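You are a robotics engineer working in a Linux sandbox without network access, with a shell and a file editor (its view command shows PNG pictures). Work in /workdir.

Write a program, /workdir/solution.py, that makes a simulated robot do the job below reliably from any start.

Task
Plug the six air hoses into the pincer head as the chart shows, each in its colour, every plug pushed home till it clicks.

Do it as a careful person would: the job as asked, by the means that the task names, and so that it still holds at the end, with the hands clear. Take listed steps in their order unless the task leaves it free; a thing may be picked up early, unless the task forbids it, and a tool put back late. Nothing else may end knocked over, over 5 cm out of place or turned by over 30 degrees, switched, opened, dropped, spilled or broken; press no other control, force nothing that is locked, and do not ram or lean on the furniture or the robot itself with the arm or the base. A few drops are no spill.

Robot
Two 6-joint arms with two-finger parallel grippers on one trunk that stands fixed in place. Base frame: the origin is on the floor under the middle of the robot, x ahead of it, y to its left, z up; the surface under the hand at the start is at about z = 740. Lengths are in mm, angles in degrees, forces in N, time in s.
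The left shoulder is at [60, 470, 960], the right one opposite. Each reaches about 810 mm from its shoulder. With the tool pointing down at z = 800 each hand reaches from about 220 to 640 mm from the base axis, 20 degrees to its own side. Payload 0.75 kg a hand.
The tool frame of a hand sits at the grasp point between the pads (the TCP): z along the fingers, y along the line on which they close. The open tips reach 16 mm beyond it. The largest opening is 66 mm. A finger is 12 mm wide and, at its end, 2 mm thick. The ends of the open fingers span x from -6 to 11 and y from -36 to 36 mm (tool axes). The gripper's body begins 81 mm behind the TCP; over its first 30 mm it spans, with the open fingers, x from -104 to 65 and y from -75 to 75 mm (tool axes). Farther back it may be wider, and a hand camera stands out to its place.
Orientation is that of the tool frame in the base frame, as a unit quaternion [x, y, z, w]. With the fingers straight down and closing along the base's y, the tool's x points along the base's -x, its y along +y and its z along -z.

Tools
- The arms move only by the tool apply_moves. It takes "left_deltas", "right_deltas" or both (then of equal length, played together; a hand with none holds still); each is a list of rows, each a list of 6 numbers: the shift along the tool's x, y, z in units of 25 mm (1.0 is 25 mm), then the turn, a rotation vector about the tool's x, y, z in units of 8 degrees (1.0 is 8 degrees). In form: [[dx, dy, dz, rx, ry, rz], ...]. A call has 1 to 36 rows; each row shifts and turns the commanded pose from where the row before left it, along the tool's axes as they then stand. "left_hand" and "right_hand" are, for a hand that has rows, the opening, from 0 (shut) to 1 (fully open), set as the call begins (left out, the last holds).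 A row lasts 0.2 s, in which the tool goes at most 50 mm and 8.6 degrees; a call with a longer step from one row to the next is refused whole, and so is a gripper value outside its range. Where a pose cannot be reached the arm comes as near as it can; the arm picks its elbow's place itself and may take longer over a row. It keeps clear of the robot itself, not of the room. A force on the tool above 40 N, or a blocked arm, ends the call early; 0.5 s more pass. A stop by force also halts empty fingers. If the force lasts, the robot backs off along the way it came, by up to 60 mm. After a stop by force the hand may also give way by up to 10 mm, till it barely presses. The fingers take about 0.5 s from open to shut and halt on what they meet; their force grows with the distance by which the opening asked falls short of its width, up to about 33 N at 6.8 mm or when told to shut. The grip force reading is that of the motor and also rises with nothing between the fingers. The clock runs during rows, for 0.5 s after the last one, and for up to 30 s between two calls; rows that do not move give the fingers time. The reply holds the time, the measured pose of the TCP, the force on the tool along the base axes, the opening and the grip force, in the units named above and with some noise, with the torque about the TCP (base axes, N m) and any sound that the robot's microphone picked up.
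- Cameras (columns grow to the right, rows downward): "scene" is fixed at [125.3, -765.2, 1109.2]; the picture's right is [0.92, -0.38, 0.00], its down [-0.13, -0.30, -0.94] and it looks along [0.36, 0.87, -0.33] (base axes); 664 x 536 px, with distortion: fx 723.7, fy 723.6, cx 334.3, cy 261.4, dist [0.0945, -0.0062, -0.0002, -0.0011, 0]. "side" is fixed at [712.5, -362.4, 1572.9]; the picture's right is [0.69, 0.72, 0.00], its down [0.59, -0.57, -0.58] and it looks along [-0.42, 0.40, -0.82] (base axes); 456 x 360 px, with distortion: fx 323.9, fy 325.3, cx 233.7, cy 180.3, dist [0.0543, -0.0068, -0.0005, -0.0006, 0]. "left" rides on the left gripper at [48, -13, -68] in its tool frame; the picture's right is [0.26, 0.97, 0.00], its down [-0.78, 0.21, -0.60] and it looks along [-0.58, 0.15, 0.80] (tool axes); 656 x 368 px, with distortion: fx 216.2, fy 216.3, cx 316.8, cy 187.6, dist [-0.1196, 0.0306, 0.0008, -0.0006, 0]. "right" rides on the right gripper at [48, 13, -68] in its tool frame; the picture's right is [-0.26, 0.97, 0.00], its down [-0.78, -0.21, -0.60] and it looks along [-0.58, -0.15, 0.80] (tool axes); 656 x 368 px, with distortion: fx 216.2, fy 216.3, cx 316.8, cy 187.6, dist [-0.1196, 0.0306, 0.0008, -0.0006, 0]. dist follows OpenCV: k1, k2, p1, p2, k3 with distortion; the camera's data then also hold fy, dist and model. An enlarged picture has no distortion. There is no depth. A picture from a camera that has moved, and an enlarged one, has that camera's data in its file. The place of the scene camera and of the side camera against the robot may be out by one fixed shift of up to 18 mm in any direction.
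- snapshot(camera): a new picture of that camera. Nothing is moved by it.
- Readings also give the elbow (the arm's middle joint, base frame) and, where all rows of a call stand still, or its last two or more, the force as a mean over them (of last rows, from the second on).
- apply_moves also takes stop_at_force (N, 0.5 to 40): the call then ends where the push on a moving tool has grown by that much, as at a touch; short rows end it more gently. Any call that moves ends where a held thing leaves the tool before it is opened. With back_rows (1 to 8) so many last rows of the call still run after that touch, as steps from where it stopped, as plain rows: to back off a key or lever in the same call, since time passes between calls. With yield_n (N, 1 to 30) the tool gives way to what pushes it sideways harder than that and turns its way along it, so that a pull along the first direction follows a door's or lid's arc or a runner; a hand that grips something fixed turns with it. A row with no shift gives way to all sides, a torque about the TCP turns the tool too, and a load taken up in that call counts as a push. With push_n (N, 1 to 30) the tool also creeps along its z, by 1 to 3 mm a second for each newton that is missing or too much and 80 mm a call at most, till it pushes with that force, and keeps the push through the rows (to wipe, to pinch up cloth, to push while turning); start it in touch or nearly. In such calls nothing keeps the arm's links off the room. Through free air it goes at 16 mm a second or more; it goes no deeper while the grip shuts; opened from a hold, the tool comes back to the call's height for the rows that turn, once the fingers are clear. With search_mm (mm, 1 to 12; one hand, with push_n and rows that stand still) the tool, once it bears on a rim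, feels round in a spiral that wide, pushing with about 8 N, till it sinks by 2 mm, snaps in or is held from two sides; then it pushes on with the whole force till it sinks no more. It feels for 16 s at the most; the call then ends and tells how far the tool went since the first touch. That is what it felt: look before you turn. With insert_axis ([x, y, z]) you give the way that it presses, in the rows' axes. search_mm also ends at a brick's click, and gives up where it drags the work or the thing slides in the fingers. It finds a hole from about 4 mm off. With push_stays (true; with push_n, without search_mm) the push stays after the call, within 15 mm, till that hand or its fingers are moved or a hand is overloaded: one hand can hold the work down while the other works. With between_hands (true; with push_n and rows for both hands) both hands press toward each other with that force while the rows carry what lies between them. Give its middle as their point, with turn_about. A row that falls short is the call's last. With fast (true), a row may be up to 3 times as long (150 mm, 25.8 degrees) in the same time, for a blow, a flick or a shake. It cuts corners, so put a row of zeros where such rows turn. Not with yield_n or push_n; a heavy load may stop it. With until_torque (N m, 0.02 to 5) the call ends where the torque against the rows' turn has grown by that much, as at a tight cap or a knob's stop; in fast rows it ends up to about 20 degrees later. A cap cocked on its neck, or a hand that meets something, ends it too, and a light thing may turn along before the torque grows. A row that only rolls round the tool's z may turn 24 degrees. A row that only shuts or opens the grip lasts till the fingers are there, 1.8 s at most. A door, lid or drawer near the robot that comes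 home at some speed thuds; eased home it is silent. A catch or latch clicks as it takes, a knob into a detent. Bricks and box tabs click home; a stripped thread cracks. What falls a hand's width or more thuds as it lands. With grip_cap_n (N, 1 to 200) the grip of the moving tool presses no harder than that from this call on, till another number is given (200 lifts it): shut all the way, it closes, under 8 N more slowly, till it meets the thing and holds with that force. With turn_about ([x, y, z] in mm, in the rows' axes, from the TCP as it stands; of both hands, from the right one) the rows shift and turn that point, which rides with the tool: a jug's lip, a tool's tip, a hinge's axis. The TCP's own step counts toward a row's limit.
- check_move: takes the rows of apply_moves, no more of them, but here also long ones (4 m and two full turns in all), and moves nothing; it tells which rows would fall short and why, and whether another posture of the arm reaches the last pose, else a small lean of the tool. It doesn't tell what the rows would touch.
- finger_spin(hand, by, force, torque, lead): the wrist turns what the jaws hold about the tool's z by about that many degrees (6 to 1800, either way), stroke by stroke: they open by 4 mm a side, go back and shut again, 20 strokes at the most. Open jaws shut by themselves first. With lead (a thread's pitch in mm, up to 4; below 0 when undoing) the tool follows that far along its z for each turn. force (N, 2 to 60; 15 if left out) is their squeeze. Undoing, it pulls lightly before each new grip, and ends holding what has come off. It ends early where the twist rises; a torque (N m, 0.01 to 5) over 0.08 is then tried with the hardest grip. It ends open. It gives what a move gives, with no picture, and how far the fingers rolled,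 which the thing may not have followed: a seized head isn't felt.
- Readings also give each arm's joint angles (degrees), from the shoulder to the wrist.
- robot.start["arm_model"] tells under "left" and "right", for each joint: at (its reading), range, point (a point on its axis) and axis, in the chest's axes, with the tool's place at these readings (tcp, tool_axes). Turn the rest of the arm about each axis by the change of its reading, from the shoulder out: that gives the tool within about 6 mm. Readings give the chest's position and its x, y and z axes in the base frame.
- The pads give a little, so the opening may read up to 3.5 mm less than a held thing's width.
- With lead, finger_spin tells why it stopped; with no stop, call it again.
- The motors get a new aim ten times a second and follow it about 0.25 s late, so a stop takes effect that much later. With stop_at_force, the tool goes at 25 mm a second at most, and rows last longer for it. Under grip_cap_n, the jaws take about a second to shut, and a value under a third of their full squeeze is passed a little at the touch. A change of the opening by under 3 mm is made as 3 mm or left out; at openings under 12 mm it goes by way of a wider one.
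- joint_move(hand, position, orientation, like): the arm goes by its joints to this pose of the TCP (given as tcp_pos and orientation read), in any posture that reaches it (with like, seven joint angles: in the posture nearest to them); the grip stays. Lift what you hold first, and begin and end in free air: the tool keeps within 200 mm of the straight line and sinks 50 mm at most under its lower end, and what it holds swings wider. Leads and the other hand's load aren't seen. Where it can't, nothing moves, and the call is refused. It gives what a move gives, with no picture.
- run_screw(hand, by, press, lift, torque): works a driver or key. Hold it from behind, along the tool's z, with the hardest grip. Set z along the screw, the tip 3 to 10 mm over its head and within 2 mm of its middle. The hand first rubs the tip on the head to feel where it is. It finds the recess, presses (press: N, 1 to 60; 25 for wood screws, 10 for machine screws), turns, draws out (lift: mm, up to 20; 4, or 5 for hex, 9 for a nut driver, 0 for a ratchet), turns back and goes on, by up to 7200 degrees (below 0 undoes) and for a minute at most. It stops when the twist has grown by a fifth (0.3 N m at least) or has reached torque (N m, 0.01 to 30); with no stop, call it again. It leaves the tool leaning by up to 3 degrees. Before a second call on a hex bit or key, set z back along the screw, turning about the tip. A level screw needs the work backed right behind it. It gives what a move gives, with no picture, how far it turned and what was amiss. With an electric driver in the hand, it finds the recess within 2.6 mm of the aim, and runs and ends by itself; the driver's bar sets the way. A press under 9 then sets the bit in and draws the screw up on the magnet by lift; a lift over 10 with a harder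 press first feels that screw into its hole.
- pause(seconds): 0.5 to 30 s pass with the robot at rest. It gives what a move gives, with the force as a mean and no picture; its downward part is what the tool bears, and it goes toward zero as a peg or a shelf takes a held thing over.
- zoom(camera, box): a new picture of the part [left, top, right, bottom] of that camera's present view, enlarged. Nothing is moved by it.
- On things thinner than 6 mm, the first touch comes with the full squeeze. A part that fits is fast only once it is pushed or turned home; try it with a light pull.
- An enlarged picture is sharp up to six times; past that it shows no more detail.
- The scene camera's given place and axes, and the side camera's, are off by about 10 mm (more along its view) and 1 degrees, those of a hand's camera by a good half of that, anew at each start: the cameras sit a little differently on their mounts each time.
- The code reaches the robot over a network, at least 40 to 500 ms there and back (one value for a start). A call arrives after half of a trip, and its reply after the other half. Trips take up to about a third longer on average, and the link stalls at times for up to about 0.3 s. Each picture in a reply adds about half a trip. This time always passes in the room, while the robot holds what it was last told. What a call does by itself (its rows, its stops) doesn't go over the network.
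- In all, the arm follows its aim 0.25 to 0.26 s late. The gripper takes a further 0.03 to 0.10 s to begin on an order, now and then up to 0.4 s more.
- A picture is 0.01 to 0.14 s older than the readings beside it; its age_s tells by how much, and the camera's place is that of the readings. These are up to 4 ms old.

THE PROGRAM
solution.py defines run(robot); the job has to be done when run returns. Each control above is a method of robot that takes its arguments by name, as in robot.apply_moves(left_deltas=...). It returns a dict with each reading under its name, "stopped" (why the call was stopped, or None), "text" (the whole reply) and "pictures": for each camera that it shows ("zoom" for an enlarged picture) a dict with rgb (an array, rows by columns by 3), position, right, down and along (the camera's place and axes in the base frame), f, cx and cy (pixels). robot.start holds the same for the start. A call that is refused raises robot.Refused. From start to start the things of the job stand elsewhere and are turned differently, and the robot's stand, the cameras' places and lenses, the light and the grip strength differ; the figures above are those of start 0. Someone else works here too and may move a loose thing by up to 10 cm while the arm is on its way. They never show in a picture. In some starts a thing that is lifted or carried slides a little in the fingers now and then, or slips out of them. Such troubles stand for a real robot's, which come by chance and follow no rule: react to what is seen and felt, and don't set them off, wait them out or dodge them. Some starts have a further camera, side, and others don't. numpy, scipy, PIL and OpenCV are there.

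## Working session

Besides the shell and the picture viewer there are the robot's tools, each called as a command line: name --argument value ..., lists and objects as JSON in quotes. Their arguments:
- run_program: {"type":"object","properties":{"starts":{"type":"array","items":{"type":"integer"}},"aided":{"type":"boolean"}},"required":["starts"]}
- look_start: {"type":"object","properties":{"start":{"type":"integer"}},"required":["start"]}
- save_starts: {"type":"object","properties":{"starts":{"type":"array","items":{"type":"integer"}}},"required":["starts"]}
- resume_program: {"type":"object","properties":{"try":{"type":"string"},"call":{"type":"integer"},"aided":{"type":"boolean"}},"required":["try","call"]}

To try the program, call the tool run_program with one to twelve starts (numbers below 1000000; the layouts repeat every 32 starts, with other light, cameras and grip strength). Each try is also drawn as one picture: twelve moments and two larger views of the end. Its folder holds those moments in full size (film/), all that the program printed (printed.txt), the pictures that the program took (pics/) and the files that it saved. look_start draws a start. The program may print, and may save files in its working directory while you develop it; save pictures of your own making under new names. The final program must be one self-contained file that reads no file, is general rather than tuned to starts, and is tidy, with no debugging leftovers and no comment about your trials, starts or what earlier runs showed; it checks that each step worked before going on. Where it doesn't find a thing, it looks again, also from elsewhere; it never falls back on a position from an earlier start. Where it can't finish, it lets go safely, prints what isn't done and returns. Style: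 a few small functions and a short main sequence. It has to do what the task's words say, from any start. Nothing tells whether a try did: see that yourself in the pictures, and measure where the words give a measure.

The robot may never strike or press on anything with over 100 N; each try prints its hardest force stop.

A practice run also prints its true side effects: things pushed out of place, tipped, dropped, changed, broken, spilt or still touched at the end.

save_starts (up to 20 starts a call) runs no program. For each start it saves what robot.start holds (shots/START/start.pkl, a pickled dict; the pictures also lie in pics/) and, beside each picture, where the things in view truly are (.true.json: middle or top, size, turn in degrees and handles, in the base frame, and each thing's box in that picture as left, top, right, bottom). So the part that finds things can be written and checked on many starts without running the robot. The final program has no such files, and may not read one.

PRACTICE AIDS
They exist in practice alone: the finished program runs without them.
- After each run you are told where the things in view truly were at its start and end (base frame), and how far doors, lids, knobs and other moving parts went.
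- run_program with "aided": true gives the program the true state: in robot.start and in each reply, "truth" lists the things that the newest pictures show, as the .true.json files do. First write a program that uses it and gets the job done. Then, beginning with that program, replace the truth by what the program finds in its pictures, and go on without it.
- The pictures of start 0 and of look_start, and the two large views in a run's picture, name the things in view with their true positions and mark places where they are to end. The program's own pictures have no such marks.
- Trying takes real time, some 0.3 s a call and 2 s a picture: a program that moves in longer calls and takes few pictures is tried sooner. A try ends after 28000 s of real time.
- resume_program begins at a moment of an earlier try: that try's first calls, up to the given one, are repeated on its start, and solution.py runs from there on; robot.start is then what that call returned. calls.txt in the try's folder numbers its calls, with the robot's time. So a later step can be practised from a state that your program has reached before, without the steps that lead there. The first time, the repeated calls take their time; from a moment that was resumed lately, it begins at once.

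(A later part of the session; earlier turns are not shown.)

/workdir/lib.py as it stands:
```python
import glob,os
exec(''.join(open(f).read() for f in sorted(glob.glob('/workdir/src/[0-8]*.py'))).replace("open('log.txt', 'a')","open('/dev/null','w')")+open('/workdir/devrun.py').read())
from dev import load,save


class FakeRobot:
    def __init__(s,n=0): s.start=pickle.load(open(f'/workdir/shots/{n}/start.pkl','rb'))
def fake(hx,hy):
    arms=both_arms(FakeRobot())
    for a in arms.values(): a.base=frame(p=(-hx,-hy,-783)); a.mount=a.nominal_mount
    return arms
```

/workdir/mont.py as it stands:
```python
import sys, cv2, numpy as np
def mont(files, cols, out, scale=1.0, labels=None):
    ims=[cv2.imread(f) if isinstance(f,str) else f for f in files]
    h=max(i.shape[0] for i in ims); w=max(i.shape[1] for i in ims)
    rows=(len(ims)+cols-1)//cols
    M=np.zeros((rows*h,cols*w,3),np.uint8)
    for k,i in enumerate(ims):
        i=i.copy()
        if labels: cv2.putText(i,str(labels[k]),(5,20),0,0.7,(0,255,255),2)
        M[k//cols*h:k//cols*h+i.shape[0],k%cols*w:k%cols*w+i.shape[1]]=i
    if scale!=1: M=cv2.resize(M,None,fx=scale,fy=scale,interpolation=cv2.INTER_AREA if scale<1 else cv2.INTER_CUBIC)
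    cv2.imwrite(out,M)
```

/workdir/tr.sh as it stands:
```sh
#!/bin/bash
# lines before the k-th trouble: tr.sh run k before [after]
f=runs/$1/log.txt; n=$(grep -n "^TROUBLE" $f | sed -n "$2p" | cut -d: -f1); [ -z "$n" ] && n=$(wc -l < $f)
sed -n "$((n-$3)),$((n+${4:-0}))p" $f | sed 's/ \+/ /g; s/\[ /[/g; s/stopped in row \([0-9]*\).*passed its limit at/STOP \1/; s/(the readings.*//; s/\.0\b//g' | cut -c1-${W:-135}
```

```bash
cd /workdir && ./tr.sh 043_start13 1 25 30; echo ------; ./tr.sh 043_start13 2 45 3
```

```text
PORT 2 left -70 12 851.9
 l 855.6 p [-39.5 175.5 71.6] e [3.3 -2.1 7.5] F [1.5 -0.1 2.7] q [34 13 135 110 28 -138] w 22.3 
 l 858.8 p [-5.2 68.6 59.3] e [-3.5 3.8 -4.7] F [-4.5 4.2 1.8] q [44 26 113 99 19 -117] w 22.3 
 l 860.9 p [2.7 61.4 60.1] e [4.5 -3.4 4. ] F [-0.6 -0.6 2.1] q [44 27 111 103 19 -121] w 22.3 
 l 862.9 p [-2.5 64.2 55.7] e [-0.7 -0.5 -0.4] F [0.3 1. 1.1] q [44 27 112 102 20 -121] w 22.3 
 l 864.5 p [-2.7 64.3 55.5] e [-0.2 0.1 -0.2] F [0. 0.4 1.7] q [44 27 112 102 20 -121] w 2.6 
 l 866.1 p [-1.2 62.5 54.8] e [0.5 -2.2 5.7] F [1.1 -0.2 5.6] q [44 28 112 105 20 -124] w 2.6 
contact [0.5 -2.2 -1.3]
 l 867.5 p [-1.3 63.4 52.7] e [2.9 -5.8 12.4] F [-0.3 -0.1 11.6] q [44 28 112 107 20 -126] w 2.6 
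 press 8 sunk 2.2 [0. 0. 0.] 0
 l 869.1 p [-0.8 63.6 50.8] e [7.1 -9.3 22.1] F [0.8 -0.6 17.2] q [44 28 112 108 20 -127] w 2.6 
 press 14 sunk 4.1 [0. -0.5 0. ] 0
 l 870.5 p [-3.1 62.5 50.4] e [9.7 -12.5 31.5] F [-2.2 1.6 23.9] q [45 28 113 107 19 -127] w 2.6 
 press 19 sunk 4.4 [-0.3 -1.2 0. ] 0
 l 871.9 p [-2.5 62.6 49.5] e [7.5 -19.1 37. ] F [-2.5 0.6 26. ] q [45 28 112 106 19 -126] w 2.6 
 press 23 sunk 5.4 [0.8 -1.2 0. ] 0
 l 876 p [-0.9 62.5 49.7] e [9.9 -21.2 41.4] F [-0.6 -1.2 29.9] q [45 28 112 108 19 -127] w 2.6 
 press 25 sunk 5.1 [0.8 -1.2 0. ] 2
 l 880 p [-0.1 63.1 49.5] e [11.2 -21.5 42.6] F [-2.1 0.2 30.1] q [45 28 112 108 19 -127] w 2.6 
 press 26 sunk 5.3 [0.8 -1.2 0. ] 4
 l 884 p [-0.8 61.8 49.7] e [11.4 -24.7 46.1] F [-1. -2.4 31.3] q [45 28 112 109 19 -129] w 2.6 
 press 28 sunk 5.1 [0.8 -1.2 0. ] 2
 l 885.5 p [-1.6 61.7 49.2] e [11.4 -27.3 49. ] F [-1.6 -1.5 33.7] q [45 28 112 109 19 -128] w 2.6 
 press 30 sunk 5.6 [0.6 -0.7 0. ] 0
 l 886.8 p [-0.5 60. 53.7] e [11.3 -33.1 57.5] F [-1. -3.4 34.8] q [45 28 112 109 19 -128] w 2.6 STOP 4 46 N 
TROUBLE STOP 4 46 N 
 l 888.9 p [0. 60.7 53.3] e [0.5 0.7 -0.4] F [0.2 -0.1 0.4] q [45 28 112 108 19 -127] w 28.4 stops so far: 1, the hardest at 46 N
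 l 890.7 p [-18.1 101.1 114.9] e [-1.6 -1.6 -7.9] F [4.5 -4.4 -3.9] q [42 14 120 85 20 -105] w 28.4 stops so far: 1, the hardest at 46 
PORT 2 left -70 12 890.7
 l 892.5 p [-14.7 102.7 104.1] e [1. -0.5 11.2] F [0.1 -1.1 2.4] q [41 16 120 93 21 -113] w 21.5 stops so far: 1, the hardest at 46 N
 l 894.6 p [-3.5 70.7 58.1] e [-1.8 5.9 -6. ] F [-2.5 3.6 4.2] q [44 26 113 100 19 -119] w 21.5 stops so far: 1, the hardest at 46 N
 l 896.6 p [4. 62.5 61. ] e [5.8 -2.3 4.9] F [1.7 -1. 2.7] q [44 27 111 101 20 -120] w 21.5 stops so far: 1, the hardest at 46 N
 l 898.7 p [-2.3 64.1 56.1] e [-0.6 -0.7 0. ] F [0.7 0.1 2.4] q [45 27 112 104 19 -122] w 21.5 stops so far: 1, the hardest at 46 N
 l 900.3 p [-2.9 64.3 55.1] e [-0.6 0.2 -1.1] F [-0.2 0.5 1.9] q [45 27 112 103 19 -122] w 2.9 stops so far: 1, the hardest at 46 N
 l 902 p [-2.8 63.3 53.9] e [-1.1 -1.5 4.8] F [-3. 4.7 7.4] q [44 28 112 105 20 -123] w 2.9 stops so far: 1, the hardest at 46 N
contact [-1.1 -1.5 -2.2]
 l 903.4 p [-1.4 63.1 51.8] e [4.3 -6.7 12.4] F [-1.6 1.9 13.8] q [44 28 112 106 20 -124] w 2.9 stops so far: 1, the hardest at 46 N
 press 8 sunk 2 [0. 0. 0.] 0
 l 904.8 p [-1.2 62.5 51.4] e [10.1 -10.7 24.2] F [-0.4 0.7 19.6] q [45 28 112 108 20 -126] w 2.9 stops so far: 1, the hardest at 46 N
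 press 14 sunk 2.5 [-0.8 0.1 0. ] 0
 l 906.2 p [-1.8 62.6 50.6] e [14.3 -13.9 32.7] F [0.7 0.7 23.3] q [45 28 112 107 19 -126] w 2.9 stops so far: 1, the hardest at 46 N
 press 19 sunk 3.3 [-1.8 0.6 0. ] 0
 l 907.7 p [-2.9 62.3 49.4] e [16.4 -17.5 39.3] F [-0.4 0.8 26.6] q [45 28 112 107 19 -126] w 2.9 stops so far: 1, the hardest at 46 N
 press 23 sunk 4.5 [-2.4 1. 0. ] 0
 l 911.7 p [-2.5 62. 49.4] e [17.7 -19.8 43.7] F [-0.3 1. 28.9] q [45 28 112 106 19 -125] w 2.9 stops so far: 1, the hardest at 46 N
 press 25 sunk 4.5 [-2.4 1. 0. ] 2
 l 915.8 p [-2. 62.2 49.3] e [18.6 -20.6 45.1] F [-0.6 2.5 30.8] q [45 28 112 106 19 -125] w 2.9 stops so far: 1, the hardest at 46 N
 press 26 sunk 4.6 [-2.4 1. 0. ] 4
 l 919.8 p [-2.6 62.1 49.3] e [18.9 -22.6 48.3] F [-1.3 1.5 33.4] q [45 28 112 106 19 -125] w 2.9 stops so far: 1, the hardest at 46 N
 press 28 sunk 4.6 [-2.4 1. 0. ] 2
 l 921.2 p [-2.6 61.7 49.3] e [18.6 -26.6 52. ] F [-0.9 0.6 36.2] q [45 28 112 107 19 -126] w 2.9 stops so far: 1, the hardest at 46 N
 press 30 sunk 4.6 [-2.6 1.7 0. ] 0
 l 923 p [-1.2 61.5 51.8] e [1.6 -1.8 2.5] F [-1.3 2.8 8.8] q [44 28 112 107 21 -125] w 2.9 stops so far: 1, the hardest at 46 N
 press 0 sunk 2.1 [-0. 0. 0.] 0
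 l 925.4 p [-1.2 60.5 52.8] e [0. -1. 1.] F [-0.3 0.1 1.2] q [44 28 112 108 21 -126] w 27.8 stops so far: 1, the hardest at 46 N
 l 927.2 p [-20.6 104.1 106.1] e [-4.3 0.6 -15.6] F [4.6 -4.3 -4.3] q [41 15 120 86 22 -106] w 27.8 stops so far: 1, the hardest at 46 
------
 press 26 sunk 4.6 [-2.4 1. 0. ] 4
 l 919.8 p [-2.6 62.1 49.3] e [18.9 -22.6 48.3] F [-1.3 1.5 33.4] q [45 28 112 106 19 -125] w 2.9 stops so far: 1, the hardest at 46 N
 press 28 sunk 4.6 [-2.4 1. 0. ] 2
 l 921.2 p [-2.6 61.7 49.3] e [18.6 -26.6 52. ] F [-0.9 0.6 36.2] q [45 28 112 107 19 -126] w 2.9 stops so far: 1, the hardest at 46 N
 press 30 sunk 4.6 [-2.6 1.7 0. ] 0
 l 923 p [-1.2 61.5 51.8] e [1.6 -1.8 2.5] F [-1.3 2.8 8.8] q [44 28 112 107 21 -125] w 2.9 stops so far: 1, the hardest at 46 N
 press 0 sunk 2.1 [-0. 0. 0.] 0
 l 925.4 p [-1.2 60.5 52.8] e [0. -1. 1.] F [-0.3 0.1 1.2] q [44 28 112 108 21 -126] w 27.8 stops so far: 1, the hardest at 46 N
 l 927.2 p [-20.6 104.1 106.1] e [-4.3 0.6 -15.6] F [4.6 -4.3 -4.3] q [41 15 120 86 22 -106] w 27.8 stops so far: 1, the hardest at 46 
PORT 2 left -70 12 927.2
route left 5 lift 25 0 25
 l 929.9 p [-16.7 104.7 72.1] e [-1.1 1.8 6.1] F [-3. 3.6 1.1] q [41 20 121 105 21 -126] w 31.9 stops so far: 1, the hardest at 46 N
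 l 932.5 p [-3.5 76.9 37.9] e [1.6 2.7 -0.7] F [-3.3 4.4 2.7] q [43 29 115 110 21 -130] w 31.9 stops so far: 1, the hardest at 46 N
 l 934.5 p [-1.4 63.5 29. ] e [0.2 -0.9 -0.2] F [-2.4 3.9 4. ] q [45 31 112 113 20 -132] w 31.9 stops so far: 1, the hardest at 46 N
 l 936.3 p [-1.4 63.3 29. ] e [0. -0.2 0. ] F [-3.7 5.1 4. ] q [44 31 112 113 21 -132] w 12.5 stops so far: 1, the hardest at 46 N
shut [9.1 0. 13. ] [7.4 0. 6.7]
 l 937.7 p [-1.3 63.2 29. ] e [-2.1 5.1 -11.3] F [-4.2 5.7 -1.3] q [44 31 112 112 20 -131] w 12.5 stops so far: 1, the hardest at 46 N
 press -6 sunk -0 [0. 0. 0.] 0
 l 941.8 p [-0.7 62.8 30.4] e [-3. 8.1 -17. ] F [-5.1 7.4 -4. ] q [44 31 112 112 21 -131] w 12.5 stops so far: 1, the hardest at 46 N
 press -10 sunk -1.3 [0. 0. 0.] 2
 l 945.8 p [-0.6 62.3 31.2] e [-4.2 10.8 -24.5] F [-2.5 3.8 -11.2] q [44 31 112 112 21 -131] w 12.5 stops so far: 1, the hardest at 46 
 press -14 sunk -2.2 [0. 0. 0.] 4
 l 949.9 p [4.5 49. 54.9] e [-0.3 0.7 -8.7] F [1. -1.3 -4.3] q [44 30 110 112 23 -131] w 12.5 stops so far: 1, the hardest at 46 N
 press -18 sunk -25.9 [0. 0. 0.] 4
 l 951.3 p [-0.5 61.7 47.3] e [0.9 -1.7 -7.6] F [3.8 -3.4 -4.9] q [44 29 111 103 20 -122] w 12.5 stops so far: 1, the hardest at 46 N
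 press 0 sunk -18.3 [-0. 0. 0.] 0
 l 952.9 p [-2. 64. 79.2] e [-0.4 -0.4 -0. ] F [2.9 -3.9 -3.8] q [44 24 112 92 19 -110] w 12.5 stops so far: 1, the hardest at 46 N
PORT 2 left -70 12 952.9
 l 955.2 p [2.7 63. 51.8] e [3.9 -0.4 11.8] F [2.2 -0.6 2.4] q [44 28 112 109 20 -128] w 12.5 stops so far: 1, the hardest at 46 N
 l 957.2 p [-1.6 63.6 40.1] e [-0.4 0.2 0.1] F [-0.3 1.4 1.2] q [44 30 112 108 20 -127] w 12.5 stops so far: 1, the hardest at 46 N
 l 958.8 p [-12.5 76.8 37.9] e [-3.7 -7.2 -2.1] F [3.2 -5.9 0.8] q [44 28 116 113 22 -133] w 12.5 stops so far: 1, the hardest at 46 N
 l 960.4 p [-13.8 82.6 53.6] e [-1.3 5.8 -9.3] F [4.1 -2.8 -5.2] q [43 25 117 104 21 -124] w 12.5 stops so far: 1, the hardest at 46 N
 l 962.7 p [4.1 64.7 51.5] e [5.4 1.3 11.4] F [1. -0.7 1.5] q [44 28 112 109 20 -128] w 12.5 stops so far: 1, the hardest at 46 N
 l 964.7 p [0.3 63.4 40.7] e [1.5 0. 0.7] F [1.7 -0.5 1. ] q [44 30 112 108 20 -127] w 12.5 stops so far: 1, the hardest at 46 N
 l 966.7 p [-1. 63.1 40.1] e [0.2 -0.3 0.1] F [-0.1 -1.1 2.6] q [44 30 112 108 20 -127] w 12.5 stops so far: 1, the hardest at 46 N
 l 968.3 p [9.2 68.8 37.8] e [-10.3 -2.1 -2.2] F [-5.1 3.5 3.8] q [42 31 110 102 22 -123] w 12.5 stops so far: 1, the hardest at 46 N
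 l 970 p [9.5 70.9 49.9] e [0.3 2.2 -12.9] F [0.7 -1.1 -5.4] q [42 29 110 93 21 -114] w 12.5 stops so far: 1, the hardest at 46 N
 l 972.2 p [8.2 62.6 55.3] e [9.5 -0.8 15.3] F [0.9 -0.7 2.2] q [44 28 111 107 19 -126] w 12.5 stops so far: 1, the hardest at 46 N
 l 974.2 p [-0.6 64.1 39.4] e [0.6 0.7 -0.6] F [0.1 -0.6 2.4] q [44 30 112 110 20 -129] w 12.5 stops so far: 1, the hardest at 46 N
 l 975.8 p [-16.4 58.8 37.6] e [5.5 2.9 -2.4] F [3.3 -2. 0.2] q [47 29 114 116 19 -133] w 12.5 stops so far: 1, the hardest at 46 N
 l 977.5 p [-25.1 56.8 53.1] e [-8.7 -1.9 -9.5] F [3.6 -3.8 -3.9] q [47 26 114 105 18 -122] w 12.5 stops so far: 1, the hardest at 46 N
 l 979.7 p [1. 62.2 52.3] e [2.2 -1.2 12.3] F [1.9 -0.5 2.5] q [44 28 112 109 20 -128] w 12.5 stops so far: 1, the hardest at 46 N
 l 981.7 p [-0.3 63.8 39.8] e [0.9 0.4 -0.2] F [0.9 -1.4 2. ] q [44 30 112 110 20 -129] w 12.5 stops so far: 1, the hardest at 46 N
 l 982.9 p [0.2 56.5 36.1] e [-2.5 4. -3.9] F [-2.8 4.3 1.3] q [45 31 110 106 19 -125] w 12.5 stops so far: 1, the hardest at 46 N
 l 984.6 p [-1.5 56. 50.1] e [-1.8 -0.4 -11. ] F [2.1 -1.9 -4.9] q [45 29 110 96 19 -114] w 12.5 stops so far: 1, the hardest at 46 N
TROUBLE the plug in port 2 did not click 984.6
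 l 987 p [-4.4 57.9 96.9] e [-2.9 1.8 -3.2] F [0.3 0.9 -5.3] q [45 22 109 73 20 -90] w 12.5 stops so far: 1, the hardest at 46 N
PORT 2 left -70 13 987
route left 19 lift 19 19 0
```

```bash
cd /workdir && ./tr.sh 043_start3 1 14 45; cat runs/043_start3/printed.txt; ls runs/043_start3 runs/043_start3/pics | tail -40
```

```text
 l 1271 p [-82.1 245.4 25.8] e [3.3 0. -5.9] F [3.4 -2. -4.6] q [32 18 137 76 42 37] w 12.5 
 l 1275.3 p [-85.8 248.4 224.6] e [-3.7 3. -5.4] F [0.6 -0.2 -3.4] q [55 -10 113 -1 69 96] w 12.5 
 l 1283.4 p [-85.4 249.9 549.1] e [-3.3 4.5 4.1] F [-0.7 2.9 -6.4] q [58 -21 70 -6 81 97] w 12.5 
 l 1291.5 p [-6.9 23.7 521.1] e [2.3 -0.3 -0.4] F [-4. 5.2 -3.2] q [52 6 71 58 33 35] w 12.5 
 r 1299.4 p [-38.5 -19.6 279.5] e [3.7 -5.4 -8.5] F [-1.2 -5.3 -2. ] q [68 -4 107 -30 37 40] w 65.5 
 r 1307.8 p [11. -34.2 295.6] e [-2.9 5.5 7.6] F [-0.6 0.4 1.9] q [43 1 98 42 49 -63] w 65.5 
hanging [20.9 50.2 215. ] [blue[-11.3 -45.3 224.5]h63p-53s0.12, blue[36.3 37.1 211.1]h-119p-86s0.66, blue[35.8 16.9 176.8]h-82p-39s0.20
 r 1314.9 p [36.3 -8.6 257.6] e [-3.1 -1.7 -6.9] F [-5.9 -4.5 -2.1] q [42 13 89 43 56 -45] w 32.4 
 r 1316.7 p [43.9 7.4 248.8] e [5. -2.3 0.1] F [-5. -5.2 -2.4] q [43 16 87 43 53 -44] w 32.4 
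 r 1318.6 p [38.7 22.7 238.3] e [0.2 -0. 2. ] F [-4. -4.4 -0.7] q [45 17 87 44 50 -44] w 32.4 
 r 1320.2 p [37.2 33.1 225.1] e [-1. 0.2 -1.6] F [-4.8 -5.6 -0.3] q [46 19 86 44 49 -44] w 32.4 
 r 1322.2 p [37.6 34.1 225.7] e [0.4 1. 0.6] F [-5.3 -5.8 -0.3] q [46 19 86 44 49 -44] w 12.5 
shut [8.2 -0. 12.3] [7.5 -0. 6.7]
 l 1327.4 p [-34.7 142. 237.5] e [-1. -5.1 6.4] F [0.2 -0.8 2.5] q [48 -5 118 46 29 -60] w 0 stopped in row 20 (left hand): the held th
TROUBLE stopped in row 20 (left hand): the held thing left the tool; the commanded pose is now the measured one 1327.4
 r 1336 p [30.8 -95.2 542. ] e [0.6 -3.5 -3. ] F [-2.6 -3.4 -7.8] q [48 2 47 2 82 -92] w 12.5 
 r 1344.1 p [55.9 67. 530.4] e [-1.5 -1.4 9.3] F [0.2 0.3 1.8] q [46 14 58 60 41 -147] w 12.5 
 l 1349.7 p [-49.1 123.6 285.2] e [2.8 0.3 -6.9] F [2.2 -2.3 -1.8] q [68 -7 109 -30 37 40] w 65.5 
 l 1358.4 p [9.2 151.4 303. ] e [-2.8 -1.7 11. ] F [-0.4 -0.4 1.8] q [39 -2 101 44 51 -66] w 65.5 
hanging [20.9 50.2 215. ] [blue[42.9 115.6 177.9]h-18p-70s0.24, blue[27.4 59.5 222.3]h-70p-64s0.51, blue[60.7 84.7 167.2]h-26p-64s0.25]
 l 1371.7 p [-20. 101.1 253.1] e [-1.3 -0.2 0.5] F [-0.8 0. 2.5] q [69 0 122 -112 27 117] w 31.6 
 l 1372.8 p [-19.6 101.2 252.3] e [-0.9 -0.1 -0.3] F [-0.4 -1.1 2.6] q [68 0 122 -112 27 118] w 31.6 
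 l 1374.6 p [-3.8 89.3 240.2] e [-1.5 2.3 -4.9] F [-3.1 4.7 0.3] q [67 4 119 -115 27 120] w 31.6 
 l 1376.4 p [9.8 74.4 239. ] e [-0.7 -1.2 -0.4] F [-3.1 4.9 1.7] q [66 8 116 -118 26 122] w 31.6 
 l 1378 p [20.8 68.6 235.9] e [0.4 1.7 1.1] F [-3.9 5.1 0.4] q [65 10 113 -118 25 122] w 31.6 
 l 1380.1 p [21.3 67.7 236.7] e [0.6 -0.9 0.7] F [-2.5 3.4 1.1] q [65 10 113 -119 25 123] w 12.5 
shut [10.1 -0. 14. ] [7.3 -0. 6.8]
 r 1387.6 p [95.9 -46.6 247.8] e [-1.5 3.9 5.5] F [0.5 0.6 1.8] q [36 11 95 44 43 -65] w 12.5 
PORT RIGHT blue right 80 3 1387.6
 r 1394.3 p [122.8 -141.7 165.7] e [-0.8 1.3 0.4] F [0.9 1.2 2.5] q [21 15 106 59 48 -96] w 12.5 
 l 1394.3 p [38.2 -87.4 233. ] e [1.3 -1.1 -2.5] F [-5.9 10. -2.2] q [62 39 52 3 41 -3] w 12.5 
held [8.6 -0.3 11.5] tip [24.2 -0.2 25.6] ang 41.9 0.4 [0.42, 0.45, 0.46]
 l 1398.7 p [58.9 8. 197.6] e [3.4 -3.1 -10.3] F [5. -7.8 0.5] q [54 25 83 18 27 -23] w 12.5 
 r 1402.1 p [124.2 -142.1 51.1] e [1. -0. 2.] F [1.9 1.6 3.2] q [21 29 110 77 41 -123] w 12.5 
 r 1404.7 p [131.3 -83.3 42.9] e [-3.3 -5.3 -6.2] F [-5.7 -2.9 1.5] q [28 34 102 74 37 -112] w 12.5 
 r 1407 p [135.3 -96.1 41.4] e [4.2 1.7 3.3] F [-1.3 -1.4 1.8] q [26 34 103 78 38 -118] w 12.5 
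 r 1409.2 p [132.9 -97.5 40.7] e [1.9 0.2 2.6] F [2.9 0.1 3. ] q [26 33 104 78 37 -118] w 12.5 
 r 1411.4 p [131.5 -96.5 38.6] e [0.4 1.3 0.5] F [0.6 0.1 2.1] q [26 34 104 78 37 -118] w 12.5 
 r 1413.7 p [131.7 -98.3 38.1] e [0.6 -0.6 -0. ] F [1.8 -0.2 1.7] q [26 34 104 78 38 -118] w 12.5 
 r 1415.9 p [131.3 -98.2 38.8] e [0.2 -0.5 0.6] F [1.1 -0.4 2. ] q [26 34 104 78 38 -118] w 12.5 
above [0.3 -0.5 3.7]
 r 1418.1 p [131.3 -97.9 32.3] e [0.2 -0.2 0.2] F [-0.4 -2.7 4.7] q [26 34 104 79 37 -119] w 12.1 
 r 1419.7 p [131.2 -97.9 30.9] e [2.1 2.3 5.8] F [0.8 -0.8 7.2] q [26 35 104 79 37 -120] w 12.1 
 press 4 sunk 1.4 [0. 0. 0.] 0
 r 1421.3 p [131.3 -97.9 30.7] e [0. 0. -0.2] F [-0.6 -1.9 4.2] q [26 35 104 79 37 -119] w 12.1 
 press 0 sunk 1.6 [0. 0. 0.] 0
 r 1422.9 p [130.9 -98.1 27.9] e [4. 4.4 10.6] F [0.6 0.5 9.6] q [26 35 104 79 37 -120] w 12.1 
 press 8 sunk 2.8 [0. 0. 0.] 0
 r 1424.6 p [130.9 -98.1 27.9] e [-0.4 -0.2 -0. ] F [-1.7 -2.1 4.5] q [26 35 104 79 37 -120] w 12.1 
 press 0 sunk 2.8 [0. 0. 0.] 0
started [-0.2 -0.6 -7.2]
 r 1426.2 p [130. -97.7 25.9] e [-0.9 0.4 -2. ] F [-2. -1.3 2.6] q [26 35 104 79 37 -120] w 28.1 
 r 1428.2 p [119.1 -138.9 88.2] e [-2.9 2.4 -8.1] F [5.5 3.9 -3.9] q [22 24 109 69 43 -111] w 28.1 
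stands [-0.2 -0.4 1.3] 0.49
PORT 4 left 0 59 1428.2
 l 1435 p [-47.6 -18.4 175.5] e [0.8 1.6 7.5] F [-0.9 10. 0.1] q [81 43 56 -48 78 91] w 12.5 
 r 1435 p [-58.4 -113.8 228.6] e [-1. -3.5 -2.9] F [-0.1 -0.6 -3.7] q [33 1 112 50 73 -104] w 28.1 
held [12.2 -0.3 14.6] tip [26.5 -0.1 30. ] ang 47.1 0.5 [0.43, 0.45, 0.45]
 l 1440.6 p [-48. -23.8 57.1] e [-2. -4.3 3.1] F [-1.2 3.1 1.8] q [80 51 62 -47 66 101] w 12.5 
 l 1443.2 p [14.6 -19.9 51.2] e [-4.5 -0.4 -2.8] F [-4. 8.1 0.7] q [74 54 56 -46 64 93] w 12.5 
3 True; 5 True; 2 True; 1 True; hose 6: stopped in row 20 (left hand): the held thing left t
hose 6: stopped in row 6 (right hand): the force on the tool
6 True; 4 True; 653_zoom.json
653_zoom.png
663_zoom.json
663_zoom.png
692_zoom.json
692_zoom.png
693_zoom.json
693_zoom.png
694_zoom.json
694_zoom.png
696_zoom.json
696_zoom.png
708_zoom.json
708_zoom.png
711_zoom.json
711_zoom.png
719_zoom.json
719_zoom.png
724_zoom.json
724_zoom.png
727_zoom.json
727_zoom.png
736_zoom.json
736_zoom.png
737_zoom.json
737_zoom.png
746_zoom.json
746_zoom.png
761_zoom.json
761_zoom.png
763_zoom.json
763_zoom.png
764_zoom.json
764_zoom.png
772_zoom.json
772_zoom.png
781_zoom.json
781_zoom.png
814_zoom.json
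814_zoom.png
```

```bash
cd /workdir && W=200 ./tr.sh 043_start3 2 22 22; grep -n "stops so far" runs/043_start3/log.txt | sed 's/.*stops so far/stops/' | uniq -c; cat runs/043_start3/printed.txt | tail -5;  cat kv.py
```

```text
PORT 4 right 90 60 1472.3
route right 9 lift 32 0 32
 r 1475.5 p [-0.6 -64.4 69.1] e [-0.6 1.2 3.1] F [-4.5 -1.9 3.3] q [38 20 122 85 36 -124] w 32 
 r 1478.4 p [1. -36.5 37.9] e [1. -1.4 -0.7] F [-2.6 -3.5 2.8] q [42 27 118 91 33 -128] w 32 
 r 1480.6 p [1.6 -21.7 32.2] e [1.6 3. 3. ] F [-2.3 -2.2 1.7] q [43 29 115 92 33 -130] w 32 
 r 1483 p [2.3 -23.2 31.4] e [2.3 1.6 2.3] F [1.3 1.1 2.5] q [43 29 116 94 33 -130] w 32 
 r 1485.2 p [1.6 -24.5 28.8] e [1.6 0.2 -0.4] F [0.8 0.5 1.8] q [43 30 115 92 33 -129] w 32 
 r 1491.8 p [0.5 -24.2 28.9] e [-1.1 0.3 0.1] F [0.6 -0.4 3.2] q [43 30 115 92 33 -129] w 13.3 
shut [8.6 0. 13.5] [7.4 -0. 6.7]
 r 1493.4 p [0.4 -24.3 29.2] e [-1.9 -4.5 -9.5] F [1.7 0.2 -4.1] q [43 30 116 93 33 -129] w 13.3 
 press -6 sunk -0.3 [0. 0. 0.] 0
 r 1497.7 p [0.3 -21.9 32.5] e [-3.1 -4.8 -12.4] F [2.7 -0.1 -3.6] q [43 30 115 93 34 -129] w 13.3 
 press -10 sunk -3.6 [0. 0. 0.] 2
 r 1501.9 p [0.6 -19.3 41.3] e [-3.9 -5. -12.7] F [-0.2 -1.9 -2.6] q [43 29 115 92 34 -128] w 13.3 
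 press -14 sunk -12.4 [0. 0. 0.] 4
 r 1503.5 p [-1.5 -23.1 35.4] e [-2. 1.1 -5.9] F [4.5 4.4 0.1] q [44 29 115 90 33 -126] w 13.3 
 press 0 sunk -6.5 [-0. -0. 0.] 0
 r 1505.7 p [-2.3 -28.4 69.3] e [-2.3 -3.7 -9.9] F [4.7 3.5 -7.4] q [43 23 116 80 33 -115] w 13.3 
PORT 6 right 100 7 1505.7
route right 20 lift 48 48 0
 r 1507.8 p [-7.2 -51.5 82.8] e [-15.8 97. -83.6] F [-1.8 -2.6 -0.5] q [41 19 119 77 35 -115] w 13.3 STOP 6 40 N 
 l 1507.8 p [38. 321.5 156.5] e [117.5 412.7 -79. ] F [2.2 -0.8 0.7] q [12 4 119 46 60 62] w 65.5 STOP 6 40 N 
TROUBLE STOP 6 40 N 
 r 1509.7 p [-6.3 -33.9 78.1] e [1.6 -5.8 -4.8] F [-3.6 -7.1 -1.9] q [43 21 116 77 34 -111] w 13.3 stops so far: 1, the hardest at 40 N
 r 1511.8 p [1.1 -28.9 90. ] e [10.4 -47.3 -82.9] F [-0.5 -3.8 -3.5] q [41 21 118 89 38 -122] w 13.3 STOP 7 51 N 
 r 1513.4 p [-7.4 -65.4 88.9] e [-0.9 9.4 6.1] F [4.3 2.6 -2.4] q [39 17 122 79 38 -119] w 13.3 stops so far: 2, the hardest at 51 N
 r 1515.9 p [-22.8 -91.9 92.2] e [-17.6 29.5 -80.6] F [2.5 7.8 -2.2] q [40 13 120 51 40 -89] w 12.9 STOP 5 41 N 
 r 1517.5 p [16.2 -53.4 84.9] e [3.4 -2.5 2.1] F [-4.6 -3.7 3. ] q [38 21 116 74 37 -112] w 13.3 stops so far: 3, the hardest at 51 N
 r 1519.5 p [49.8 -49.6 160. ] e [-2.9 0.1 -12.8] F [-1.3 -0.2 -3.8] q [36 17 103 55 47 -90] w 12.9 heard: pop stops so far: 3, the hardest at 51 N
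PORT 6 right 100 7 1519.5
 r 1527.6 p [10. -145.6 173.4] e [1.5 2.9 7. ] F [3.3 2. -2.8] q [24 4 119 58 58 -110] w 12.9 stops so far: 3, the hardest at 51 N
 l 1527.6 p [-73.2 -76.3 224.9] e [6.3 14.9 -10.6] F [-2.8 8. -1.2] q [73 28 72 -11 36 18] w 65.5 stops so far: 3, the hardest at 51 N
 r 1529.4 p [9.9 -145.8 173.4] e [1.4 2.7 7. ] F [3.6 2.2 -2.1] q [24 4 119 58 58 -110] w 12.9 stops so far: 3, the hardest at 51 N
 l 1529.4 p [-75.4 -88. 227.4] e [4.1 3.2 -8.1] F [-2.1 8.3 -1.3] q [74 29 70 -12 35 16] w 65.5 stops so far: 3, the hardest at 51 N
held [10.8 0.3 10.2] tip [24.6 1.8 26. ] ang 48.9 4.1 [0.44, 0.44, 0.47]
 r 1535.1 p [12.2 -142.9 57.1] e [5.4 0.1 7.3] F [0.4 0.3 3.2] q [28 18 125 68 41 -130] w 12.9 stops so far: 3, the hardest at 51 N
 r 1537.2 p [-5. -94.9 45.9] e [-2.3 -5.5 -3.9] F [-3.6 -3.9 1.7] q [36 21 122 70 37 -125] w 13.3 stops so far: 3, the hardest at 51 N
 r 1539.5 p [3. -93.3 43.6] e [4.1 5.3 4.9] F [1.9 0.3 2.2] q [36 22 121 73 36 -128] w 13.3 stops so far: 3, the hardest at 51 N
 r 1541.8 p [-1. -98.2 38.8] e [0. 0.5 0. ] F [1.9 0.4 2.7] q [35 22 122 72 37 -128] w 13.3 stops so far: 3, the hardest at 51 N
above [-0.2 0.5 3. ]
 r 1543.8 p [-0.2 -96.9 34.3] e [0.9 1.8 1.5] F [2.6 1.6 3.4] q [35 23 122 74 36 -130] w 12.1 stops so far: 3, the hardest at 51 N
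 r 1545.5 p [-2.3 -95.2 33. ] e [-0.7 4. 4. ] F [1.5 2. 7.5] q [36 23 122 75 36 -130] w 9.8 stops so far: 3, the hardest at 51 N
 press 4 sunk 1.3 [0. 0. 0.] 0
 r 1547.1 p [-2.9 -94.9 33.1] e [-2.7 2. 0.1] F [1.5 1.2 5.1] q [36 23 122 74 36 -130] w 9.8 stops so far: 3, the hardest at 51 N
 press 0 sunk 1.2 [0. -0. 0.] 0
      2 stops: 1, the hardest at 40 N stopped in row 6 (right hand): the force on the tool passed its limit at 40 N (the readings are from after the stop); the commanded pose is now the measured one
      1 stops: 1, the hardest at 40 N
      1 stops: 2, the hardest at 51 N stopped in row 7 (right hand): the force on the tool passed its limit at 51 N (the readings are from after the stop); the commanded pose is now the measured one
      1 stops: 2, the hardest at 51 N
      1 stops: 3, the hardest at 51 N stopped in row 5 (right hand): the force on the tool passed its limit at 41 N (the readings are from after the stop); the commanded pose is now the measured one
    149 stops: 3, the hardest at 51 N
3 True; 5 True; 2 True; 1 True; hose 6: stopped in row 20 (left hand): the held thing left t
hose 6: stopped in row 6 (right hand): the force on the tool
6 True; 4 True; # kv.py cols run:tag:index ... : kept views
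import sys,cv2,numpy as np
from lib import *
from mont import mont
ims=[];names=[]
for a in sys.argv[2:]:
    r,tag,idx=a.split(':'); vs=[v for v in views(r) if v[0]==tag]
    for i in idx.split(','):
        t,v,e=vs[int(i)]; im=v.rgb.copy()
        if tag in('held','near'): im=draw(v,e[0])
        ims.append(im[:,:,::-1].copy()); names.append(f'{r[9:]} {tag}{i}')
cols=int(sys.argv[1]); mont(ims,cols,'v/a.png',min(1,2.4/cols),names)
```

```bash
cd /workdir && ./tr.sh 043_start13 3 62 42 | sed 's/stops so far.*//' | grep -v '^ [lr] .* w 12.5 $' | cut -c1-110
```

```text
stands [0.4 -0.2 0.4] 0.59
 r 1025.5 p [45.5 -341.5 149.6] e [-4.5 18.5 -0.4] F [-6.5 0.2 -0.3] q [0 12 109 45 68 62] w 66.1 
 r 1027.1 p [49.9 -352.6 148.1] e [-0.1 7.4 -1.9] F [-5.8 0.5 0.1] q [-3 14 108 47 69 64] w 66.1 
PORT 2 left -70 12 1027.1
 l 1030.2 p [-17.1 109. 87.3] e [-1.4 5.8 -5.6] F [-0.4 0.8 -3.8] q [41 17 121 93 21 -114] w 21.5 
 l 1032.2 p [0.4 64. 74.9] e [2.2 -0.8 10.9] F [-3.7 4.2 0.9] q [44 25 112 97 19 -116] w 21.5 
 l 1034.2 p [2.1 60.6 60.9] e [3.9 -4.2 4.8] F [1.4 0. 3.5] q [44 27 112 104 20 -122] w 21.5 
 l 1036.2 p [-1.6 64.9 55.5] e [0.1 0.1 -0.6] F [0.8 -0.8 1.5] q [44 27 112 102 19 -120] w 21.5 
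 l 1037.9 p [-2.4 65.1 54.8] e [-0.8 0.3 -0.7] F [0.6 -0. 1.9] q [44 27 112 102 19 -120] w 2.6 
 l 1039.3 p [-2. 63.3 53.9] e [-0.2 -1.5 4.8] F [-1.6 2.6 6.9] q [44 28 112 105 20 -123] w 2.6 
contact [-0.2 -1.5 -2.2]
 l 1040.7 p [-1. 63.4 52.1] e [3.8 -6.5 12.7] F [-1.1 1.1 13.5] q [44 28 112 107 20 -126] w 2.6 
 press 8 sunk 1.8 [0. 0. 0.] 0
 l 1042.1 p [-1.6 63.5 51.4] e [8. -10.1 23.8] F [-2. 1.8 19.8] q [44 28 112 106 20 -126] w 2.6 
 press 14 sunk 2.5 [-0.5 -0. 0. ] 0
 l 1043.6 p [-2.3 64. 49.9] e [10.6 -13.2 31.1] F [-3.3 3.9 26.1] q [45 28 112 106 19 -126] w 2.6 
 press 19 sunk 4 [-0.8 -0.1 0. ] 0
 l 1045 p [-1.2 64.2 50.2] e [13.6 -16.1 38.9] F [-2.2 4. 28.4] q [44 28 112 107 19 -127] w 2.6 
 press 23 sunk 3.7 [-0.6 -0.5 0. ] 0
 l 1049 p [0.2 65.1 50.1] e [15.8 -17.1 41.8] F [-1.6 2.8 31. ] q [44 28 113 108 19 -127] w 2.6 
 press 25 sunk 3.7 [-0.6 -0.5 0. ] 2
 l 1053 p [0.9 66. 50. ] e [17. -17.1 43.2] F [-4.2 6.1 33.6] q [44 28 112 106 19 -125] w 2.6 
 press 26 sunk 3.9 [-0.6 -0.5 0. ] 4
 l 1057.1 p [-0.1 65.2 50. ] e [16.9 -19.8 46.5] F [-5.3 4.8 35.3] q [45 28 112 107 19 -126] w 2.6 
 press 28 sunk 3.9 [-0.6 -0.5 0. ] 2
 l 1058.5 p [-1.3 64.1 51.7] e [0.6 0.7 1.8] F [-2.8 4. 8.8] q [44 28 112 107 20 -126] w 2.6 
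 press 0 sunk 2.1 [-0. -0. 0.] 0
 l 1060.9 p [-0. 63.9 53.2] e [1.3 -0.2 1.5] F [0.2 0.2 0.5] q [44 28 112 107 21 -126] w 27.8 
 l 1062.7 p [-20. 104.3 106.4] e [-4.6 -2.4 -16. ] F [3. -3.5 -4.2] q [41 15 120 85 22 -105] w 27.8 
PORT 2 left -70 12 1062.7
route left 5 lift 25 0 25
 l 1066.2 p [-15.9 104.3 72.7] e [-0.3 1.5 6.7] F [-1.5 2.3 2.7] q [41 20 121 106 22 -127] w 31.6 
 l 1068.8 p [-4.3 76.6 38. ] e [0.9 2.4 -0.6] F [-2.6 4.5 3.5] q [43 29 115 110 21 -130] w 31.6 
 l 1070.9 p [-2.2 64.9 27.8] e [-0.6 0.5 -1.3] F [-2.2 3.9 3.6] q [44 31 112 112 21 -132] w 31.6 
shut [7.5 0. 13.4] [7.4 -0. 6.7]
 press -6 sunk -0.2 [0. 0. 0.] 0
 press -10 sunk -1.3 [0. 0. 0.] 2
 press -14 sunk -17.7 [0. 0. 0.] 4
 press 0 sunk -10.8 [-0. 0. 0.] 0
PORT 2 left -70 12 1085.6
TROUBLE the plug in port 2 did not click 1115.3
PORT 2 left -70 12 1117.6
route left 19 lift 19 19 0
 r 1125.5 p [-94.8 41.6 221.9] e [7.7 -16.3 -8.5] F [-2. -6. -1.5] q [66 15 92 -5 28 9] w 66.1 
 r 1127.2 p [-98.6 54.3 224.6] e [3.9 -3.6 -5.8] F [-2.3 -6.6 -0.8] q [67 16 91 -6 26 7] w 66.1 
held [9.6 0.8 14. ] tip [27.5 0.3 24.8] ang 31.1 -1.3 [0.46, 0.46, 0.46]
above [0.4 0.5 2.3]
 press 4 sunk 1.7 [0. 0. 0.] 0
 press 0 sunk 1.8 [0. -0. 0.] 0
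 press 8 sunk 2.4 [0. 0. 0.] 0
 press 12 sunk 3.7 [-0.2 0.2 0. ] 0
 press 0 sunk 3.8 [-0. 0. 0.] 0
started [0.6 -0.6 -7.6]
 l 1150.4 p [-1.9 64.3 30.7] e [0.9 -1.3 1.9] F [-1.9 3. 2.4] q [43 34 117 138 34 -159] w 27.5 
 l 1152 p [-22.6 109.1 83.9] e [-2.3 -3.3 -7.5] F [3.1 -3.3 -3.3] q [39 20 127 128 34 -152] w 27.5 
stands [-0.8 1.5 1. ] 0.57
 r 1160.2 p [43.9 -342.9 149.3] e [-6.1 17.1 -0.7] F [-4.7 0.5 0.2] q [-1 12 109 45 68 62] w 66.1 
 r 1161.9 p [46.9 -354.6 146.4] e [-3.1 5.4 -3.6] F [-5.1 0.8 -0.3] q [-3 13 109 46 69 64] w 66.1 
PORT 2 left -70 12 1161.9
 l 1164.7 p [-17.3 108.8 88. ] e [-1.6 5.6 -4.9] F [0. 0.4 -4. ] q [41 17 121 94 22 -114] w 21.5 
 l 1166.7 p [0.3 63.4 74.9] e [2.1 -1.4 10.8] F [-3.1 4.4 2.7] q [44 25 112 98 19 -116] w 21.5 
 l 1168.8 p [2.5 61.4 59.9] e [4.2 -3.4 3.8] F [-0.6 1.6 2.4] q [44 27 111 102 19 -121] w 21.5 
 l 1170.8 p [-1.2 64.1 56.6] e [0.5 -0.7 0.5] F [0.4 -0.9 2.1] q [44 27 112 102 20 -121] w 21.5 
 l 1172.4 p [-1.4 64.5 56.2] e [-0.2 0.4 -0.4] F [1.1 -0.6 2.1] q [44 27 112 103 20 -121] w 2.9 
 l 1174 p [-0.5 63.4 55.6] e [1.2 -1.4 6.6] F [0.2 0.2 6.3] q [44 27 112 106 20 -124] w 2.9 
contact [1.2 -1.4 -0.4]
 l 1175.5 p [-0.7 63.6 53.5] e [2.7 -6.4 12.4] F [0.4 -0. 12.6] q [44 28 112 105 20 -124] w 2.9 
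 press 8 sunk 2.1 [0. 0. 0.] 0
 l 1176.9 p [-1.9 64.9 47.5] e [3.7 -10.4 18.3] F [-0.2 0.2 16.5] q [44 28 112 106 19 -125] w 2.9 heard: snap 
```

```bash
cd /workdir && cat pk.py; ls runs/043_start3/ runs/043_start3/film; grep -n "" runs/043_start3/calls.txt | sed -n '660,720p' | cut -c1-100; grep -h -o "heard: [a-z ,]*" runs/043*/log.txt | sed 's/ stops so far//' | sort | uniq -c; grep -l "heard: pop" runs/0*/log.txt
```

```text
import sys,glob,json,cv2,numpy as np
from mont import mont
# fixed-camera pictures (peeks) of runs: pk.py cols run:slice ...
fs=[]
for a in sys.argv[2:]:
    r,sl=(a.split('@')+[':'])[:2]
    f=[x for x in sorted(glob.glob('runs/'+r+'/pics/*.png'),key=lambda x:int(x.split('/')[-1].split('_')[0])) if '/000_' not in x]
    fixed=[np.array(json.load(open(x))['position']) for x in glob.glob('runs/'+r+'/pics/000_s*.json')]
    f=[x for x in f if min(np.linalg.norm(np.array(json.load(open(x[:-3]+'json'))['position'])-p) for p in fixed)<1]
    print(r,[x.split('/')[-1][:4] for x in f]); g=eval('f['+sl+']') if ':' in sl else [f[int(i)] for i in sl.split(',')]
    fs+=g
cols=int(sys.argv[1]); W=1600//cols
ims=[cv2.imread(x) for x in fs]; ims=[cv2.resize(i,(W,int(W*i.shape[0]/i.shape[1])),interpolation=cv2.INTER_AREA) for i in ims]
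mont(ims,cols,'v/a.png',1,[x.split('/')[1][9:]+' '+x.split('/')[-1][:4] for x in fs])
runs/043_start3/:
calls.txt
film
film.png
log.txt
pics
printed.txt
solution.py
st.pkl
views.pks

runs/043_start3/film:
00_0s.png
01_62s.png
02_120s.png
03_205s.png
04_296s.png
05_479s.png
06_668s.png
07_969s.png
08_1135s.png
09_1407s.png
10_1658s.png
11_1939s.png
660:660 1711.5 s zoom
661:661 1713.3 s apply_moves
662:662 1715.1 s apply_moves
663:663 1720.5 s apply_moves
664:664 1723.3 s pause
665:665 1723.7 s zoom
666:666 1729.3 s apply_moves
667:667 1730.6 s pause
668:668 1730.8 s zoom
669:669 1744.8 s apply_moves
670:670 1746.7 s apply_moves
671:671 1748.5 s apply_moves
672:672 1750.1 s apply_moves
673:673 1752.1 s apply_moves
674:674 1758.2 s apply_moves
675:675 1762.5 s apply_moves
676:676 1762.9 s zoom
677:677 1763.3 s zoom
678:678 1767.0 s apply_moves
679:679 1770.5 s apply_moves
680:680 1773.1 s apply_moves
681:681 1775.3 s apply_moves
682:682 1777.6 s apply_moves
683:683 1779.8 s apply_moves
684:684 1782.0 s apply_moves
685:685 1784.3 s apply_moves
686:686 1784.5 s zoom
687:687 1786.5 s apply_moves
688:688 1788.1 s apply_moves
689:689 1789.8 s apply_moves
690:690 1792.1 s apply_moves
691:691 1794.3 s apply_moves
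692:692 1796.5 s apply_moves
693:693 1798.8 s apply_moves
694:694 1800.6 s apply_moves
695:695 1802.2 s apply_moves
696:696 1803.8 s apply_moves
697:697 1805.5 s apply_moves
698:698 1807.1 s apply_moves
699:699 1808.6 s apply_moves
700:700 1810.6 s apply_moves
701:701 1810.9 s zoom
702:702 1816.8 s apply_moves
703:703 1817.2 s zoom
704:704 1817.7 s zoom
705:705 1822.1 s apply_moves
706:706 1825.0 s apply_moves
707:707 1827.2 s apply_moves
708:708 1829.4 s apply_moves
709:709 1831.8 s apply_moves
710:710 1834.0 s apply_moves
711:711 1836.3 s apply_moves
712:712 1836.6 s zoom
713:713 1838.8 s apply_moves
714:714 1840.4 s apply_moves
715:715 1842.1 s apply_moves
716:716 1843.7 s apply_moves
717:717 1845.5 s apply_moves
718:718 1847.1 s apply_moves
719:719 1849.1 s apply_moves
720:720 1849.5 s zoom
      3 heard: pop
    144 heard: snap
      1 heard: thud
      1 heard: thud stopped in row 
runs/043_start2/log.txt
runs/043_start3/log.txt
```

```bash
cd /workdir && grep -n -B8 -A3 "heard: pop" runs/043_start2/log.txt | sed 's/ \+/ /g' | cut -c1-150; grep -n "heard: pop" runs/043_start3/log.txt | sed 's/ \+/ /g' | cut -c1-150;  python3 pk.py 2 043_start3@-4:
```

```text
620- press -14 sunk -4.1 [0. 0. 0.] 4
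621- r 1235.2 p [ 6.7 -11.7 51.5] e [ 1.7 0.5 -6.1] F [ 1.6 1. -3.3] q [ 37 25 122 94 39 -136] w 12.5 
622- press -18 sunk -22.6 [0. 0. 0.] 4
623- r 1236.8 p [ 3.8 -20.8 48. ] e [ 4. 3.3 -3.5] F [ 4.5 2.6 -4.3] q [ 37 24 122 88 37 -131] w 12.5 
624- press 0 sunk -19.2 [-0. -0. 0.] 0
625- r 1238.4 p [ -3.9 -27.2 74.7] e [-3.9 -2.4 -4.5] F [ 2.8 2.7 -7.2] q [ 37 18 124 82 37 -122] w 12.5 
626-PORT 6 right 110 10 1238.4
627-route right 21 lift 43.0 43.0 0.0
628: r 1246.5 p [ 15. -145.3 164. ] e [-1.8 0.8 -2.3] F [ 2.2 2.5 -5.6] q [ 15 9 116 52 73 -120] w 12.7 heard: pop
629: l 1246.5 p [-54.2 -37.6 216.1] e [ 16.8 61. -14.4] F [-3.3 9.8 -0.6] q [71 35 59 -4 48 22] w 65.5 heard: pop
630- r 1248.9 p [ 15.2 -145.3 164.7] e [-1.6 0.8 -1.6] F [ 1.7 2.3 -5.8] q [ 15 9 116 52 73 -120] w 12.7 
631- l 1248.9 p [-68.3 -96.3 222.4] e [ 2.6 2.3 -8.1] F [-2.4 9.6 -1.2] q [ 75 45 44 -12 46 15] w 65.5 
632-held [ 9.8 -1.2 12.7] tip [27.4 -0.7 24. ] ang 32.7 1.3 [0.38, 0.41, 0.41]
738: r 1519.5 p [ 49.8 -49.6 160. ] e [ -2.9 0.1 -12.8] F [-1.3 -0.2 -3.8] q [ 36 17 103 55 47 -90] w 12.9 heard: pop stops so far: 3, the hardest at 
043_start3 ['196_', '289_', '418_', '542_', '568_', '638_', '692_', '719_', '814_']
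```

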